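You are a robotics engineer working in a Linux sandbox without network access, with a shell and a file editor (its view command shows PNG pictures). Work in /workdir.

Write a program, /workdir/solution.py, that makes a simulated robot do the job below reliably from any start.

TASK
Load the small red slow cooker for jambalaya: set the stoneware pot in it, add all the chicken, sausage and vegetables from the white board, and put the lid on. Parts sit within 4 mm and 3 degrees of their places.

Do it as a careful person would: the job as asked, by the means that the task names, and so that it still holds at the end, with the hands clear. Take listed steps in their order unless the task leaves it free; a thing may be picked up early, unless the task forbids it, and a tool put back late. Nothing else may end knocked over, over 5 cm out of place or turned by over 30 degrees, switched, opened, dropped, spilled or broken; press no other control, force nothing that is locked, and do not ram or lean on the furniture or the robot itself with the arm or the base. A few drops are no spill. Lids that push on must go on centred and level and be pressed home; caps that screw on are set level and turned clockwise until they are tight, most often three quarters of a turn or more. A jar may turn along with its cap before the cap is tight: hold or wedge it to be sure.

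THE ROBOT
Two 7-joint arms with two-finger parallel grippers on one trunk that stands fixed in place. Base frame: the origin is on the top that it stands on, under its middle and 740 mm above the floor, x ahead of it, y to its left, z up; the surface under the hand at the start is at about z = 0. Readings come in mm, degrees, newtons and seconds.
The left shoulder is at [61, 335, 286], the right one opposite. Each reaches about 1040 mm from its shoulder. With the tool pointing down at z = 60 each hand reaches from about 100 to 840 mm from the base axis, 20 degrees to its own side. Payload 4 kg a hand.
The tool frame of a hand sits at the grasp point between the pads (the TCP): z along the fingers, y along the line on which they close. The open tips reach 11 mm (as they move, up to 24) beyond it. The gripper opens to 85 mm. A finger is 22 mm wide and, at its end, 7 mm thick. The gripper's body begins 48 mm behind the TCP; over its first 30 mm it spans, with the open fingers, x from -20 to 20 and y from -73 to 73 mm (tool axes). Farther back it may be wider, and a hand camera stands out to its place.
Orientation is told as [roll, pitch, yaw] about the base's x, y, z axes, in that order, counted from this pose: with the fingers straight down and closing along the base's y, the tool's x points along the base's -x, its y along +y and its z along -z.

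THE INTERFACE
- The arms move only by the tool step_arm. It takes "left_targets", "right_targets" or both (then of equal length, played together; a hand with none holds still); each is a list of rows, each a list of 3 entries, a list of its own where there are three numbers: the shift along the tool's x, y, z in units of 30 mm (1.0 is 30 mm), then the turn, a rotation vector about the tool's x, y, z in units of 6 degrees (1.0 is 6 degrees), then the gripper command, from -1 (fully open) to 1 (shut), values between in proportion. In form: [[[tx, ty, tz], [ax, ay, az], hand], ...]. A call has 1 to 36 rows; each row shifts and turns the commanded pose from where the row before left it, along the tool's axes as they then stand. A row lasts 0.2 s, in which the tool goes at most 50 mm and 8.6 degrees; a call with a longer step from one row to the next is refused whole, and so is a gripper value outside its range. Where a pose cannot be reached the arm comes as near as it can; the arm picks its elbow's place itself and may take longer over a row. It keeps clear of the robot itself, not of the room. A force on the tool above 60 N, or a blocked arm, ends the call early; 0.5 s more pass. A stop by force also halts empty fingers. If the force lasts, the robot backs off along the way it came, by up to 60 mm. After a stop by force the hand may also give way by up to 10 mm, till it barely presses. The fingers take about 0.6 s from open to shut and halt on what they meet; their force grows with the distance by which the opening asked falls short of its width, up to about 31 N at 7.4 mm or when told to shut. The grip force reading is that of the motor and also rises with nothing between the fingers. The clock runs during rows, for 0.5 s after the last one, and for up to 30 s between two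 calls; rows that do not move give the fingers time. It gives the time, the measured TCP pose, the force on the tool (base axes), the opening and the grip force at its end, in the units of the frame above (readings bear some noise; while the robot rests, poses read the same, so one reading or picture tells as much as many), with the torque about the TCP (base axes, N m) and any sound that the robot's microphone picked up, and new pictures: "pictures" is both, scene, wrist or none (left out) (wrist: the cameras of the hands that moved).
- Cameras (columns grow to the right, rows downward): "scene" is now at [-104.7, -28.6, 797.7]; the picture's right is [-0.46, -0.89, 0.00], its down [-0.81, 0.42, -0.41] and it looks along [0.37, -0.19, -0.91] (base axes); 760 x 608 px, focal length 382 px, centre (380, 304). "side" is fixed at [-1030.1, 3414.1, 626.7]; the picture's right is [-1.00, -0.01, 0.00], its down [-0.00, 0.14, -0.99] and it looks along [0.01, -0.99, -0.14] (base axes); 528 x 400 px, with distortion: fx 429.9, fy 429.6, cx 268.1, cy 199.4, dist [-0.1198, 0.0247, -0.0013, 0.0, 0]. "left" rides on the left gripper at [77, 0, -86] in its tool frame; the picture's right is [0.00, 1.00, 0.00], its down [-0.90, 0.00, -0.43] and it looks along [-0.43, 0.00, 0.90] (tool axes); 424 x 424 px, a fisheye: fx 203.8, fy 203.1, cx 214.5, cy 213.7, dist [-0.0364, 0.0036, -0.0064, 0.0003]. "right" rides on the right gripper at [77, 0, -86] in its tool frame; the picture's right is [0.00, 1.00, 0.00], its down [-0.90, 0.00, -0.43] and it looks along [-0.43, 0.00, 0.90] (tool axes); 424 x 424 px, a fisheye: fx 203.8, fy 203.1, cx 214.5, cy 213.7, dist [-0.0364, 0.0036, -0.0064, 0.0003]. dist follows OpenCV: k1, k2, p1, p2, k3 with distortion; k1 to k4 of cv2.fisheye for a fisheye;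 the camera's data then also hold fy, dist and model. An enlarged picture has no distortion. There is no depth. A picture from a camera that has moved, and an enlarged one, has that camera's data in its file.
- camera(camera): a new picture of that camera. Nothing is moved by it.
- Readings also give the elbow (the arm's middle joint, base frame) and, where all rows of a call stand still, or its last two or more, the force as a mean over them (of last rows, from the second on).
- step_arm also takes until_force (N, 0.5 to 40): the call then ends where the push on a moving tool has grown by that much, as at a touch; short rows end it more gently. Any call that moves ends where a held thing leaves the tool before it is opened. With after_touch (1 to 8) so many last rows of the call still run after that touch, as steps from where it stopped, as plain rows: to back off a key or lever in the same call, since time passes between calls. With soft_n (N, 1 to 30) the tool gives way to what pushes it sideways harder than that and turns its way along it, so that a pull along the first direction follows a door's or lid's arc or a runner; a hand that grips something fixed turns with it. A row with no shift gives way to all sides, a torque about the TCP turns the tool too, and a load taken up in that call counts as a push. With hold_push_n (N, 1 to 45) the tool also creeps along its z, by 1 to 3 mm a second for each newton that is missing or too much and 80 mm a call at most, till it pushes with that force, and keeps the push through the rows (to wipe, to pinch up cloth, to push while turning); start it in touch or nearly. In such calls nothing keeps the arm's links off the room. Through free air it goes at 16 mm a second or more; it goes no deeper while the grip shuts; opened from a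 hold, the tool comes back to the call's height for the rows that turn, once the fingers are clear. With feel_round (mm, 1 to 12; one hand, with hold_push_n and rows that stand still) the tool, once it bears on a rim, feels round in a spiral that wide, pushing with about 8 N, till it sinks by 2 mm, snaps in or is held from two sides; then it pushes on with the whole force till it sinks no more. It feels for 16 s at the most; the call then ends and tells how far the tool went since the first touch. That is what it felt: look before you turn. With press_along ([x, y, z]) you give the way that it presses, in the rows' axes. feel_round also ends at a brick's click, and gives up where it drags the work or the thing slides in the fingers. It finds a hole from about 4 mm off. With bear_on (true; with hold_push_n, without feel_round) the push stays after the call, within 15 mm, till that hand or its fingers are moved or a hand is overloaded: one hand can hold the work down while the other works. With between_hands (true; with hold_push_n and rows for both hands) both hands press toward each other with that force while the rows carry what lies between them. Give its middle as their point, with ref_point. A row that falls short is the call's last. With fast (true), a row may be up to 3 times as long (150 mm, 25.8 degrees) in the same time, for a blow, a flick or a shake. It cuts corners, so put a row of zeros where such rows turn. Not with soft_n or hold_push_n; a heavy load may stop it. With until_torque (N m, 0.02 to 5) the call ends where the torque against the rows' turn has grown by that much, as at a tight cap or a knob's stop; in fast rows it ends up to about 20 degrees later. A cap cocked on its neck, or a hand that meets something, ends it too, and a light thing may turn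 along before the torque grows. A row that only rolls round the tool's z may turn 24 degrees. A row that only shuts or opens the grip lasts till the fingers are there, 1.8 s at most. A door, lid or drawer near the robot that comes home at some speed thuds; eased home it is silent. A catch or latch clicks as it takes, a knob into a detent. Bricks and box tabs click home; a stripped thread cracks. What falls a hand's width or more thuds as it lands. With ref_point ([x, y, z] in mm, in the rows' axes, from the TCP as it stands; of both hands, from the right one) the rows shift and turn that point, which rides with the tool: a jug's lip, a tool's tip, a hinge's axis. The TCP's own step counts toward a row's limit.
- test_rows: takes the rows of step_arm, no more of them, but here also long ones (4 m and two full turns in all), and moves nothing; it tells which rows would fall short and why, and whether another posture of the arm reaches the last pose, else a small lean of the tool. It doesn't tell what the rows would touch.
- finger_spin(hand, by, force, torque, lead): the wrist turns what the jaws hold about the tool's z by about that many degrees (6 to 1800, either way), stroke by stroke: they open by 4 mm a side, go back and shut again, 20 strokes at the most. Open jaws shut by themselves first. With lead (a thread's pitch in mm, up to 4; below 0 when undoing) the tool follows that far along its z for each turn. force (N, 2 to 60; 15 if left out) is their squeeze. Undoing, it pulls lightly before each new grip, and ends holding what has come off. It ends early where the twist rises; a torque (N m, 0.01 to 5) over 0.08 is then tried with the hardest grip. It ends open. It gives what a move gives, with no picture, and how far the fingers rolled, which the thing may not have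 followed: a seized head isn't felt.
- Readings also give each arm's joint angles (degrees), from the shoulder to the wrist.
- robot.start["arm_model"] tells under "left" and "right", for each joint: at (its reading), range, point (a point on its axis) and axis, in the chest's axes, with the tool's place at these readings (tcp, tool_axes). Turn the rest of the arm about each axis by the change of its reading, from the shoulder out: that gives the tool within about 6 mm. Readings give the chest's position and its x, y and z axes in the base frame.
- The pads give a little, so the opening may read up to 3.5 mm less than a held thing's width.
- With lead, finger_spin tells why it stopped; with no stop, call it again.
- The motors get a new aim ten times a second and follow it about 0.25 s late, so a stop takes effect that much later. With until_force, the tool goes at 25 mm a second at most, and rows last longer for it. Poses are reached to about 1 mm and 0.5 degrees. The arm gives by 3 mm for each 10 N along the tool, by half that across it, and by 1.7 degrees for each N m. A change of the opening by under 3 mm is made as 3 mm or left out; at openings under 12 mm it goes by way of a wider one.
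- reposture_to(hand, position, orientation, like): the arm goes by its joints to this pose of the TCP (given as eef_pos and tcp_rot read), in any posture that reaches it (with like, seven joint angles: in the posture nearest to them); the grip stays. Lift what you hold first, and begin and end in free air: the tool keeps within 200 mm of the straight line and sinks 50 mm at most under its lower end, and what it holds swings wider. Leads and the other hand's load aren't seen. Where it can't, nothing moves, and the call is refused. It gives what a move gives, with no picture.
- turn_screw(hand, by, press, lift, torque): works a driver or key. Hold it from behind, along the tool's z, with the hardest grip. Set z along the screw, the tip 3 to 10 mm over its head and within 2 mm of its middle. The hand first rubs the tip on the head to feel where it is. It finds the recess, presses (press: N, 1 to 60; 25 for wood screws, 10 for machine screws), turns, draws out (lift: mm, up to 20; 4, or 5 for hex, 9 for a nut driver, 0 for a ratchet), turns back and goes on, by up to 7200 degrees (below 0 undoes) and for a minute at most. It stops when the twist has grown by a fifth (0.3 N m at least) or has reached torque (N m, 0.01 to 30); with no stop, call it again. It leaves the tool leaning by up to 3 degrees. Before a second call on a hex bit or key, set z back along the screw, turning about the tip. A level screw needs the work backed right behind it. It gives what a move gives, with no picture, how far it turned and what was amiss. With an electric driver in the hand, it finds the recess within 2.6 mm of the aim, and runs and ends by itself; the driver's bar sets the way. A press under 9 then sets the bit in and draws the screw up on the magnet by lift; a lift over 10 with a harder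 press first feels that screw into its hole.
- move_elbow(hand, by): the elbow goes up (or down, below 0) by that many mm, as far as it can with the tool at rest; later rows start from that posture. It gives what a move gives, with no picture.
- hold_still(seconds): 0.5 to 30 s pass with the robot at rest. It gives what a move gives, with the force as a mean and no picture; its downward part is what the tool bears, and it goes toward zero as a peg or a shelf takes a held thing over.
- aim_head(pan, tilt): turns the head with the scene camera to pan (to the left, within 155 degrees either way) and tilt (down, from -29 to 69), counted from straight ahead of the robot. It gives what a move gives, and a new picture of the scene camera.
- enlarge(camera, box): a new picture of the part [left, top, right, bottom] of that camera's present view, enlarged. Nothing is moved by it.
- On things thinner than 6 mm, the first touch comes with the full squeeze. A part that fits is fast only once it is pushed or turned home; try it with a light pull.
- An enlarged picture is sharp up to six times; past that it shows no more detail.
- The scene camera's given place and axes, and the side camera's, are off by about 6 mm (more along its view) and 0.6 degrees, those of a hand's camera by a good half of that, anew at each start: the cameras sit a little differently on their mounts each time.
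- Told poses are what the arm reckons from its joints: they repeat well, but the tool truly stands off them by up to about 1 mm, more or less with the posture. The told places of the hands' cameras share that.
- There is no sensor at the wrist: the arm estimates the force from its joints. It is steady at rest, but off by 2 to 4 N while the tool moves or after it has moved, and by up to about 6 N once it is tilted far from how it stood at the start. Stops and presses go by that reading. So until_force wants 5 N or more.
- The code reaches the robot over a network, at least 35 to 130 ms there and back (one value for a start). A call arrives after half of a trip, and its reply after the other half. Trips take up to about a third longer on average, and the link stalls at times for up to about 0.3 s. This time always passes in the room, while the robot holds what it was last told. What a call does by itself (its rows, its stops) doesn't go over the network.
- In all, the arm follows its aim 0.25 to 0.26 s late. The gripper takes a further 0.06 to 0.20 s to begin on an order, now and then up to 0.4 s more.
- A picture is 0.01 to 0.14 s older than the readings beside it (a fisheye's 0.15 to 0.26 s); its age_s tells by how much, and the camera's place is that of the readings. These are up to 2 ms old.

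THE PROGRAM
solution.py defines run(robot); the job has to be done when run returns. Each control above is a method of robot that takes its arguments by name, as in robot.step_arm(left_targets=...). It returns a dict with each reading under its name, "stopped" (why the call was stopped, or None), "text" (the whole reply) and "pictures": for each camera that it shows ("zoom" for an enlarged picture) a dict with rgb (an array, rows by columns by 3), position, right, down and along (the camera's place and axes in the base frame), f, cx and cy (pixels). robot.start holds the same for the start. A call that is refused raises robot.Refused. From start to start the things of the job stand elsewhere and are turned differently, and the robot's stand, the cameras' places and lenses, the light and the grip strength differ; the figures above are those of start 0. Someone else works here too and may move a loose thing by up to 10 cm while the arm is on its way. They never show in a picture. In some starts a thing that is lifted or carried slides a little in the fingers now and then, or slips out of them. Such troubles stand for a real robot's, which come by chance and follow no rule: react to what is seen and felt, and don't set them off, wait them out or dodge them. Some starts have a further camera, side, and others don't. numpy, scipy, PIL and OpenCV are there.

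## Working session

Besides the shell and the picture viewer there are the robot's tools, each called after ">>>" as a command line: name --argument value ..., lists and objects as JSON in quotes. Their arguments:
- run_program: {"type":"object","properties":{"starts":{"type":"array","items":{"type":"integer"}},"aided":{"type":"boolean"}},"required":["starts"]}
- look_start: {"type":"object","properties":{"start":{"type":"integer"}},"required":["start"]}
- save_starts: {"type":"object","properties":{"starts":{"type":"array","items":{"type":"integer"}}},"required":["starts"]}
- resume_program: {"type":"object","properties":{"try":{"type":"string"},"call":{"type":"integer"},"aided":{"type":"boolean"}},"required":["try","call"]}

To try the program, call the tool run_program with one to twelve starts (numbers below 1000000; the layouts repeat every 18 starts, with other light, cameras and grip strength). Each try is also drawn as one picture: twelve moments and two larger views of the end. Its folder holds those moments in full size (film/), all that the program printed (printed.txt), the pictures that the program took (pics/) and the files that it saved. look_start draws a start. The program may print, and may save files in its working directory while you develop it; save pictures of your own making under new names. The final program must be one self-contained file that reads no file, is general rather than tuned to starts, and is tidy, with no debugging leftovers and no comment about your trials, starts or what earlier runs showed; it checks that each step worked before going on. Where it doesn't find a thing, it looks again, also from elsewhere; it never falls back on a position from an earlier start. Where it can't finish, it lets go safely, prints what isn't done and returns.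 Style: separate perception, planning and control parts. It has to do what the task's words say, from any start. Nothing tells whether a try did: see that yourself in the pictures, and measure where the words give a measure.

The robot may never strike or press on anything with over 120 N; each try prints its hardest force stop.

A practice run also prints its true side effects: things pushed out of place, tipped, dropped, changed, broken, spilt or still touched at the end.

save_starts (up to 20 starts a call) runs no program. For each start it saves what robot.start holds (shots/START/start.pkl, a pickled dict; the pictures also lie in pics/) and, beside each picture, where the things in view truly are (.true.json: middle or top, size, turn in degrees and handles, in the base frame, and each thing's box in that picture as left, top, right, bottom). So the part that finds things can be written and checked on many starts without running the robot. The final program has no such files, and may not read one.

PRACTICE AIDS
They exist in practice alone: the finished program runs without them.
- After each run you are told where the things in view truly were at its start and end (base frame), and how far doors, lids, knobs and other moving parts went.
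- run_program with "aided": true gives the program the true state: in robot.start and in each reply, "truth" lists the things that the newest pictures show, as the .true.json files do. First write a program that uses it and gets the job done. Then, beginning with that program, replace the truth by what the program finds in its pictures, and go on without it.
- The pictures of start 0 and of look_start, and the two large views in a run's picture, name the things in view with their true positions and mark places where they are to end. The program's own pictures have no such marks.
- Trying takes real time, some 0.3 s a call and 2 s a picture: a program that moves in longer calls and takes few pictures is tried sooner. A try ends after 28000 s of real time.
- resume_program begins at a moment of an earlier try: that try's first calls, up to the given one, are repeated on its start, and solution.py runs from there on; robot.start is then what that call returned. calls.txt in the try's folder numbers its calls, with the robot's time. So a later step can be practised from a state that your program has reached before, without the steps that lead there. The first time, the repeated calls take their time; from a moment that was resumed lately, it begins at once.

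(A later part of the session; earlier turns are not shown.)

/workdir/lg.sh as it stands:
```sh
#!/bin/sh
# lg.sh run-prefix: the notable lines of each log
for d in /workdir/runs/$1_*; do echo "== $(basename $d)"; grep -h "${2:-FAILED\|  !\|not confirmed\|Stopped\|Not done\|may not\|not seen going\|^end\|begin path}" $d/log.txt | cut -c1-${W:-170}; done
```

>>> run_program --starts '[5,7,16,17]' --aided true

```text
start 5: the program ran to its end; ended at 723 s after 425 calls; force stops 0; side effects: none; picture: runs/015_start5/film.png
truly, at the start (base frame, mm): small red slow cooker middle [354.0, -290.0, 59.0], turned -90.0 degrees; black stoneware pot middle [315.0, -614.0, 48.0], turned 31.0 degrees; chicken piece middle [57.0, 84.0, 12.0], turned -43.0 degrees; chicken piece middle [391.0, -87.0, 20.0], turned 104.0 degrees; tomato chunk middle [126.0, -92.0, 10.0], turned -82.0 degrees; tomato chunk middle [221.0, 86.0, 18.0], turned 12.0 degrees; celery piece middle [351.0, 103.0, 17.0], turned -122.0 degrees; celery piece middle [471.0, 21.0, 9.0], turned -62.0 degrees; bell pepper piece middle [233.0, 154.0, 14.0], turned -68.0 degrees; onion wedge middle [282.0, -71.0, 18.0], turned 55.0 degrees; sausage piece middle [114.0, -192.0, 12.0], turned 169.0 degrees; sausage piece middle [444.0, 96.0, 12.0], turned 12.0 degrees; sausage piece middle [52.0, -83.0, 12.0], turned -147.0 degrees; small glass lid middle [548.0, -142.0, 26.0], turned -95.0 degrees; small cooker dial middle [226.0, -289.0, 49.0], turned to 0.0 degrees (shut 0.0, open 180.0); white cutting board middle [306.0, -2.0, 4.0], turned -90.0 degrees
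truly, at the end (base frame, mm): small red slow cooker middle [354.0, -290.0, 59.0], turned -90.0 degrees; black stoneware pot middle [346.0, -291.0, 84.0], turned 90.0 degrees; chicken piece middle [360.0, -269.0, 54.0], turned -46.0 degrees; chicken piece middle [397.0, -291.0, 54.0], turned 97.0 degrees; tomato chunk middle [371.0, -339.0, 52.0], turned -145.0 degrees; tomato chunk middle [417.0, -285.0, 79.0], turned -161.0 degrees; celery piece middle [372.0, -291.0, 75.0], turned 152.0 degrees; celery piece middle [373.0, -246.0, 72.0], turned -120.0 degrees; bell pepper piece middle [376.0, -239.0, 51.0], turned -125.0 degrees; onion wedge middle [325.0, -323.0, 52.0], turned -73.0 degrees; sausage piece middle [331.0, -285.0, 54.0], turned 107.0 degrees; sausage piece middle [360.0, -313.0, 54.0], turned -66.0 degrees; sausage piece middle [322.0, -246.0, 54.0], turned -115.0 degrees; small glass lid middle [348.0, -291.0, 150.0], turned -95.0 degrees; blue shrimp platter middle [368.0, 580.0, 12.0], turned -90.0 degrees
truly, parts that move: small cooker dial turns from 0 (shut) to 180 (open) degrees: 0 at the start, 0 to 0 on the way, 0 at the end

start 7: the program ran to its end; ended at 449 s after 269 calls; force stops 0; side effects: none; picture: runs/015_start7/film.png
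truly, at the start (base frame, mm): small red slow cooker middle [356.0, -190.0, 59.0], turned -90.0 degrees; black stoneware pot middle [264.0, -494.0, 48.0], turned 106.0 degrees; chicken piece middle [248.0, 259.0, 17.0], turned -91.0 degrees; chicken piece middle [379.0, 82.0, 20.0], turned 100.0 degrees; tomato chunk middle [504.0, 150.0, 10.0], turned -42.0 degrees; tomato chunk middle [130.0, -141.0, 10.0], turned -179.0 degrees; celery piece middle [387.0, 243.0, 13.0], turned -156.0 degrees; celery piece middle [296.0, 201.0, 17.0], turned -107.0 degrees; bell pepper piece middle [154.0, 35.0, 9.0], turned -114.0 degrees; onion wedge middle [245.0, 130.0, 18.0], turned 126.0 degrees; sausage piece middle [118.0, 207.0, 12.0], turned 13.0 degrees; sausage piece middle [83.0, 28.0, 12.0], turned -48.0 degrees; sausage piece middle [185.0, 36.0, 14.0], turned -93.0 degrees; small glass lid middle [539.0, -57.0, 26.0], turned -92.0 degrees; cooked shrimp middle [436.0, 314.0, 16.0], turned -6.0 degrees; cooked shrimp middle [346.0, 315.0, 16.0], turned -11.0 degrees
truly, at the end (base frame, mm): small red slow cooker middle [356.0, -190.0, 59.0], turned -90.0 degrees; black stoneware pot middle [428.0, -473.0, 48.0], turned 134.0 degrees; chicken piece middle [248.0, 259.0, 17.0], turned -91.0 degrees; chicken piece middle [379.0, 82.0, 20.0], turned 100.0 degrees; tomato chunk middle [504.0, 150.0, 10.0], turned -42.0 degrees; tomato chunk middle [130.0, -141.0, 10.0], turned -179.0 degrees; celery piece middle [387.0, 243.0, 13.0], turned -156.0 degrees; celery piece middle [296.0, 201.0, 17.0], turned -107.0 degrees; bell pepper piece middle [154.0, 35.0, 9.0], turned -114.0 degrees; onion wedge middle [245.0, 130.0, 18.0], turned 126.0 degrees; sausage piece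 middle [118.0, 207.0, 12.0], turned 13.0 degrees; sausage piece middle [83.0, 28.0, 12.0], turned -48.0 degrees; sausage piece middle [185.0, 36.0, 14.0], turned -93.0 degrees; small glass lid middle [539.0, -57.0, 26.0], turned -92.0 degrees; cooked shrimp middle [258.0, 481.0, 16.0], turned -21.0 degrees; jambalaya leaflet middle [620.0, -399.0, 133.0], turned -96.0 degrees
truly, parts that move: small cooker dial turns from 0 (shut) to 180 (open) degrees: 0 at the start, 0 to 0 on the way, 0 at the end

start 16: the program ran to its end; ended at 755 s after 449 calls; force stops 0; side effects: none; picture: runs/015_start16/film.png
truly, at the start (base frame, mm): small red slow cooker middle [228.0, -102.0, 59.0], turned 97.0 degrees; black stoneware pot middle [343.0, -413.0, 48.0], turned 168.0 degrees; chicken piece middle [254.0, 338.0, 16.0], turned -53.0 degrees; chicken piece middle [121.0, 135.0, 12.0], turned 172.0 degrees; tomato chunk middle [421.0, 216.0, 15.0], turned -27.0 degrees; tomato chunk middle [483.0, 310.0, 10.0], turned -156.0 degrees; celery piece middle [223.0, 284.0, 17.0], turned 175.0 degrees; celery piece middle [234.0, 78.0, 17.0], turned -2.0 degrees; bell pepper piece middle [446.0, -210.0, 9.0], turned -12.0 degrees; onion wedge middle [474.0, 236.0, 10.0], turned -77.0 degrees; sausage piece middle [89.0, 217.0, 12.0], turned 66.0 degrees; sausage piece middle [283.0, 96.0, 20.0], turned -81.0 degrees; sausage piece middle [307.0, 330.0, 16.0], turned 56.0 degrees; small glass lid middle [542.0, 59.0, 26.0], turned -82.0 degrees; small cooker dial middle [356.0, -87.0, 49.0], turned to 0.0 degrees (shut 0.0, open 180.0); cooked shrimp middle [359.0, 409.0, 16.0], turned -10.0 degrees
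truly, at the end (base frame, mm): small red slow cooker middle [228.0, -102.0, 59.0], turned 97.0 degrees; black stoneware pot middle [236.0, -100.0, 84.0], turned 98.0 degrees; chicken piece middle [263.0, -99.0, 54.0], turned -5.0 degrees; chicken piece middle [189.0, -100.0, 54.0], turned -174.0 degrees; tomato chunk middle [302.0, -101.0, 56.0], turned -94.0 degrees; tomato chunk middle [226.0, -105.0, 57.0], turned -13.0 degrees; celery piece middle [250.0, -77.0, 75.0], turned 149.0 degrees; celery piece middle [247.0, -124.0, 70.0], turned -105.0 degrees; bell pepper piece middle [266.0, -132.0, 53.0], turned 6.0 degrees; onion wedge middle [256.0, -54.0, 52.0], turned -101.0 degrees; sausage piece middle [222.0, -135.0, 54.0], turned 20.0 degrees; sausage piece middle [223.0, -78.0, 54.0], turned -107.0 degrees; sausage piece middle [267.0, -156.0, 54.0], turned 85.0 degrees; small glass lid middle [236.0, -100.0, 150.0], turned -82.0 degrees; cooked shrimp middle [269.0, 575.0, 16.0], turned -20.0 degrees; cooked shrimp middle [268.0, 492.0, 16.0], turned 20.0 degrees
truly, parts that move: small cooker dial turns from 0 (shut) to 180 (open) degrees: 0 at the start, 0 to 0 on the way, 0 at the end

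start 17: the program ran to its end; ended at 888 s after 533 calls; force stops 0; side effects: none; picture: runs/015_start17/film.png
truly, at the start (base frame, mm): small red slow cooker middle [234.0, -592.0, 59.0], turned -171.0 degrees; black stoneware pot middle [304.0, -911.0, 48.0], turned 144.0 degrees; chicken piece middle [298.0, -335.0, 20.0], turned 13.0 degrees; chicken piece middle [375.0, -219.0, 20.0], turned 110.0 degrees; tomato chunk middle [442.0, -194.0, 10.0], turned 71.0 degrees; tomato chunk middle [261.0, -407.0, 18.0], turned 0.0 degrees; celery piece middle [192.0, -321.0, 13.0], turned -118.0 degrees; celery piece middle [463.0, -298.0, 9.0], turned -164.0 degrees; bell pepper piece middle [159.0, -156.0, 9.0], turned -89.0 degrees; onion wedge middle [451.0, -615.0, 10.0], turned 113.0 degrees; sausage piece middle [123.0, -222.0, 12.0], turned -87.0 degrees; sausage piece middle [387.0, -337.0, 20.0], turned 145.0 degrees; sausage piece middle [262.0, -209.0, 20.0], turned 135.0 degrees; small glass lid middle [604.0, -450.0, 26.0], turned -81.0 degrees; shrimp platter leaflet middle [642.0, -115.0, 133.0], turned -90.0 degrees; cooked shrimp middle [449.0, -91.0, 16.0], turned -5.0 degrees
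truly, at the end (base frame, mm): small red slow cooker middle [235.0, -590.0, 59.0], turned -171.0 degrees; black stoneware pot middle [233.0, -581.0, 84.0], turned -171.0 degrees; chicken piece middle [256.0, -543.0, 54.0], turned -45.0 degrees; chicken piece middle [205.0, -630.0, 54.0], turned 60.0 degrees; tomato chunk middle [177.0, -607.0, 56.0], turned -4.0 degrees; tomato chunk middle [230.0, -562.0, 59.0], turned -34.0 degrees; celery piece middle [225.0, -598.0, 59.0], turned -143.0 degrees; celery piece middle [208.0, -537.0, 51.0], turned 120.0 degrees; bell pepper piece middle [293.0, -581.0, 51.0], turned -179.0 degrees; onion wedge middle [170.0, -575.0, 51.0], turned 71.0 degrees; sausage piece middle [246.0, -616.0, 54.0], turned 136.0 degrees; sausage piece middle [208.0, -581.0, 54.0], turned 89.0 degrees; sausage piece middle [252.0, -584.0, 54.0], turned -18.0 degrees; small glass lid middle [234.0, -583.0, 150.0], turned -81.0 degrees
truly, parts that move: small cooker dial turns from 0 (shut) to 180 (open) degrees: 0 at the start, 0 to 0 on the way, 0 at the end
```

```bash
cd /workdir && ./lg.sh 015 | head -120; ls runs | tail -20
```

```text
== 015_start16
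FAILED piece the fingers don't get down beside the piece
FAILED piece the fingers don't get down beside the piece
FAILED piece the fingers don't get down beside the piece
FAILED piece the fingers don't get down beside the piece
FAILED piece the fingers don't get down beside the piece
  begin path 0 score 1.7 None l 513.3 [258.6, 110.2, 113.3] [0.3, 24.0, 52.3] err [1.2 0.4] F [0.6, -0.1, 1.4] M [0.11, 0.16, 0.25] w 50.3 q [ 21  22  -2 131 -37  40 135]
    ! 306 step_arm stopped in row 3 (left hand): the held thing left the tool; the commanded pose is now the measured one
end 754.5 ['chicken', 'chicken', 'sausage', 'sausage', 'sausage', 'onion', 'pepper', 'celery', 'celery', 'tomato', 'tomato']
== 015_start17
    ! 64 step_arm stopped in row 19 (right hand): the held thing left the tool; the commanded pose is now the measured one
FAILED put_in the pot has slipped from the fingers
FAILED piece the piece is not gripped
  not confirmed None
    ! 247 step_arm stopped in row 3 (right hand): the held thing left the tool; the commanded pose is now the measured one
FAILED piece the views of the cooker don't agree
FAILED piece the views of the cooker don't agree
FAILED piece the views of the cooker don't agree
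FAILED piece the views of the cooker don't agree
FAILED piece the views of the cooker don't agree
FAILED piece the views of the cooker don't agree
FAILED piece the views of the cooker don't agree
FAILED piece the views of the cooker don't agree
  not confirmed None
end 888.0 ['chicken', 'chicken', 'sausage', 'sausage', 'sausage', 'onion', 'pepper', 'celery', 'celery', 'tomato', 'tomato']
== 015_start5
    ! 138 step_arm stopped in row 3 (right hand): the held thing left the tool; the commanded pose is now the measured one
end 723.4 ['chicken', 'chicken', 'sausage', 'sausage', 'sausage', 'onion', 'pepper', 'celery', 'celery', 'tomato', 'tomato']
== 015_start7
FAILED put_in the pot doesn't go into the cooker
FAILED put_in there is no free way for the arm
FAILED put_in there is no free way for the arm
FAILED put_in there is no free way for the arm
Stopped, as there is no free way for the arm.
Not done: setting the pot in, adding the food, putting the lid on.
end 449.0 []
011_start18
011_start34
012_start11
012_start13
012_start19
012_start20
012_start21
012_start24
012_start26
012_start32
012_start35
012_start40
013_start0
013_start17
013_start5
014_start5
015_start16
015_start17
015_start5
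015_start7
```

```bash
cd /workdir && cat runs/015_start7/log.txt | cut -c1-260 | head -150
```

```text
    [pic call 8 ['left'] ]
    [pic call 11 ['left'] ]
    [pic call 14 ['left'] ]
    [pic call 17 ['left'] ]
    [pic call 21 ['right'] ]
    [pic call 24 ['right'] ]
    [pic call 27 ['right'] ]
    [pic call 30 ['right'] ]
    [pic call 33 ['right'] ]
    [pic call 36 ['right'] ]
SURVEY t 54.7 (755.0, -635.0) leaf [array([550.,  80., 550., 500.]), array([ 503., -594.,  547., -176.])] ('cooker', array([ 349.5, -186.3,    0. ])) ('pot', array([ 266. , -487.6,    0. ])) ('lid', array([537.3, -53. ,   0. ]))
    11 celery(301,201) celery(390,244) chicken(250,257) chicken(382,82) onion(246,135) pepper(155,39) sausage(120,211) sausage(84,31) tomato(507,149) tomato(188,40) tomato(135,-136)
    [pic call 39 ['right'] ]
    [pic call 42 ['right'] ]
    [pic call 45 ['right'] ]
    [pic call 52 ['right'] ]
  calib 4 [1.01, 4.95, -4.27, -0.32, 0.01, 0.27, 348.55, -190.15] [0.39, 0.52, 0.43, 0.37]
  yaw 90.0 [-0.4 -0.1]
  cooker [ 348.6 -190.1    0. ] 89.8 TRUE small red slow cooker err [ 0.6 -0.1] z [0.0, 118.0] yaw -90.0 tilt 0 yawerr -0.2
    [pic call 55 ['right'] ]
  pot circle (0.8, array([ 263.8, -494.1,   92.5]), 107.7)
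  yaw 106.0 [-0.4 -0.1]
  pot [ 263.8 -494.1    0. ] 105.8 TRUE black stoneware pot err [-0.2 -0.1] z [0.0, 96.0] yaw 106.0 tilt 0 yawerr -0.2
pot plan 13.1 aside 78
    [pic call 59 ['right'] ]
  stands (0.31, array([ 0.3, -1.8, 92.5]), 110.9)
  feel 0.0 None [-0.7 -0.9  2.1]
pot grip r 102.4 [359.3, -487.8, 85.6] [-39.2, 0.2, -86.0] err [0.7 0.9] F [-2.7, 1.2, 2.0] M [-0.14, -0.89, 0.16] w 18.7 q [-11  48   9  92   8  77 109]
pot over r 111.3 [443.1, -213.2, 233.0] [-40.5, -0.4, -101.6] err [3.7 0.9] F [0.3, -5.9, -1.7] M [-0.1, -0.69, 0.31] w 12.0 q [ 11  44   6  68 -15 107  74]
    [pic call 65 ['right'] ]
  stands (0.51, array([ -0.4,   0.3, 116.5]), 113.9)
  feel 100.1 stopped in row 3 (right hand): the force on the tool changed by as muc [ 1.  -4.7 -5.4]
  feel 100.0 stopped in row 3 (right hand): the force on the tool changed by as muc [ 1.7 -3.  -6.3]
  feel 130.3 stopped in row 8 (right hand): the force on the tool changed by as muc [ 0.1  0.3 -6.3]
  feel 130.2 stopped in row 3 (right hand): the force on the tool changed by as muc [-1.9  0.3 -6.4]
FAILED put_in the pot doesn't go into the cooker
    [pic call 81 ['left'] ]
    [pic call 84 ['left'] ]
    [pic call 87 ['left'] ]
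    [pic call 90 ['left'] ]
    [pic call 95 ['right'] ]
    [pic call 98 ['right'] ]
    [pic call 101 ['right'] ]
    [pic call 104 ['right'] ]
SURVEY t 181.2 (765.0, -645.0) leaf [array([550.,  80., 550., 500.]), array([ 503., -604.,  547., -186.])] ('cooker', array([ 348.6, -190.1,    0. ])) ('pot', array([ 427.3, -473.8,   -0. ])) ('lid', array([537.3, -53. ,   0. ]))
    11 celery(298,204) celery(389,245) chicken(251,260) chicken(382,84) onion(246,132) pepper(157,35) sausage(86,28) sausage(121,208) tomato(504,153) tomato(131,-142) tomato(191,37)
    [pic call 107 ['right'] ]
    [pic call 110 ['right'] ]
    [pic call 113 ['right'] ]
    [pic call 116 ['right'] ]
  calib 4 [1.52, 4.88, -4.2, -0.35, -0.05, 0.01, 348.27, -189.94] [0.39, 0.5, 0.39, 0.4]
  yaw 90.0 [-0.1  0.1]
  cooker [ 348.3 -189.9    0. ] 90.0 TRUE small red slow cooker err [0.3 0.1] z [0.0, 118.0] yaw -90.0 tilt 0 yawerr 0.0
    [pic call 119 ['right'] ]
  pot circle (0.64, array([ 427.9, -473.4,   92.5]), 107.6)
  yaw 136.0 [-1.9 -2.1]
  pot [ 427.9 -473.4   -0. ] 134.0 TRUE black stoneware pot err [-0.1 -0.4] z [0.0, 96.0] yaw 134.0 tilt 0 yawerr -0.0
FAILED put_in there is no free way for the arm
    [pic call 124 ['left'] ]
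    [pic call 127 ['left'] ]
    [pic call 130 ['left'] ]
    [pic call 133 ['left'] ]
    [pic call 137 ['right'] ]
    [pic call 140 ['right'] ]
    [pic call 143 ['right'] ]
    [pic call 146 ['right'] ]
    [pic call 149 ['right'] ]
    [pic call 152 ['right'] ]
SURVEY t 257.2 (760.0, -645.0) leaf [array([550.,  80., 550., 500.]), array([ 496., -598.,  554., -182.])] ('cooker', array([ 348.3, -189.9,    0. ])) ('pot', array([ 427.9, -473.4,   -0. ])) ('lid', array([537.3, -53. ,   0. ]))
    11 celery(296,205) celery(387,246) chicken(249,262) chicken(378,85) onion(244,135) pepper(155,32) sausage(82,28) sausage(119,211) tomato(186,36) tomato(130,-140) tomato(502,153)
    [pic call 155 ['right'] ]
    [pic call 158 ['right'] ]
    [pic call 161 ['right'] ]
    [pic call 164 ['right'] ]
  calib 4 [1.41, 4.87, -4.38, -0.36, -0.06, 0.18, 348.47, -190.02] [0.37, 0.44, 0.44, 0.38]
  yaw 90.0 [-0.3 -0.1]
  cooker [ 348.5 -190.     0. ] 89.8 TRUE small red slow cooker err [ 0.5 -0. ] z [0.0, 118.0] yaw -90.0 tilt 0 yawerr -0.2
    [pic call 167 ['right'] ]
  pot circle (0.63, array([ 428.1, -474. ,   92.5]), 107.7)
  yaw 136.0 [-2.]
  pot [ 428.1 -474.    -0. ] 134.0 TRUE black stoneware pot err [ 0.1 -1. ] z [0.0, 96.0] yaw 134.0 tilt 0 yawerr -0.0
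FAILED put_in there is no free way for the arm
    [pic call 172 ['left'] ]
    [pic call 175 ['left'] ]
    [pic call 178 ['left'] ]
    [pic call 181 ['left'] ]
    [pic call 187 ['right'] ]
    [pic call 190 ['right'] ]
    [pic call 193 ['right'] ]
    [pic call 196 ['right'] ]
    [pic call 199 ['right'] ]
    [pic call 202 ['right'] ]
SURVEY t 337.2 (760.0, -650.0) leaf [array([550.,  80., 550., 500.]), array([ 496., -598.,  554., -182.])] ('cooker', array([ 348.5, -190. ,    0. ])) ('pot', array([ 428.1, -474. ,   -0. ])) ('lid', array([537.3, -53. ,   0. ]))
    11 celery(293,200) celery(384,243) chicken(249,255) chicken(377,85) onion(241,132) pepper(151,35) sausage(119,204) sausage(79,29) tomato(501,149) tomato(130,-141) tomato(184,38)
    [pic call 205 ['right'] ]
    [pic call 208 ['right'] ]
    [pic call 211 ['right'] ]
    [pic call 214 ['right'] ]
  calib 4 [1.73, 4.87, -4.41, -0.35, -0.15, 0.19, 348.31, -189.82] [0.4, 0.48, 0.49, 0.32]
  yaw 90.0 [-0.3  0. ]
  cooker [ 348.3 -189.8    0. ] 89.8 TRUE small red slow cooker err [0.3 0.2] z [0.0, 118.0] yaw -90.0 tilt 0 yawerr -0.2
    [pic call 217 ['right'] ]
  pot circle (0.63, array([ 428. , -473.6,   92.5]), 107.7)
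  yaw 134.0 [-0.1 -0.1]
  pot [ 428.  -473.6   -0. ] 133.9 TRUE black stoneware pot err [-0.  -0.6] z [0.0, 96.0] yaw 134.0 tilt 0 yawerr -0.1
FAILED put_in there is no free way for the arm
    [pic call 222 ['left'] ]
    [pic call 225 ['left'] ]
    [pic call 228 ['left'] ]
    [pic call 231 ['left'] ]
    [pic call 237 ['right'] ]
    [pic call 240 ['right'] ]
    [pic call 243 ['right'] ]
    [pic call 246 ['right'] ]
    [pic call 249 ['right'] ]
    [pic call 252 ['right'] ]
SURVEY t 418.2 (760.0, -650.0) leaf [array([545.,  80., 545., 500.]), array([ 496., -598.,  554., -182.])] ('cooker', array([ 348.3, -189.8,    0. ])) ('pot', array([ 428. , -473.6,   -0. ])) ('lid', array([537.3, -53. ,   0. ]))
    11 celery(301,203) celery(389,247) chicken(248,262) chicken(382,84) onion(248,132) pepper(156,36) sausage(121,208) sausage(85,29) tomato(506,151) tomato(189,37) tomato(130,-140)
    [pic call 255 ['right'] ]
    [pic call 258 ['right'] ]
    [pic call 261 ['right'] ]
    [pic call 264 ['right'] ]
  calib 4 [1.21, 4.93, -4.27, -0.39, -0.01, 0.12, 348.38, -189.95] [0.37, 0.55, 0.45, 0.36]
  yaw 90.0 [-0.2  0.1]
  cooker [ 348.4 -190.     0. ] 89.9 TRUE small red slow cooker err [0.4 0. ] z [0.0, 118.0] yaw -90.0 tilt 0 yawerr -0.1
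    [pic call 267 ['right'] ]
  pot circle (0.63, array([ 428.2, -473.8,   92.5]), 107.7)
  yaw 136.0 [-1.9 -2.1]
  pot [ 428.2 -473.8   -0. ] 134.0 TRUE black stoneware pot err [ 0.2 -0.8] z [0.0, 96.0] yaw 134.0 tilt 0 yawerr -0.0
Stopped, as there is no free way for the arm.
Not done: setting the pot in, adding the food, putting the lid on.
end 449.0 []
```

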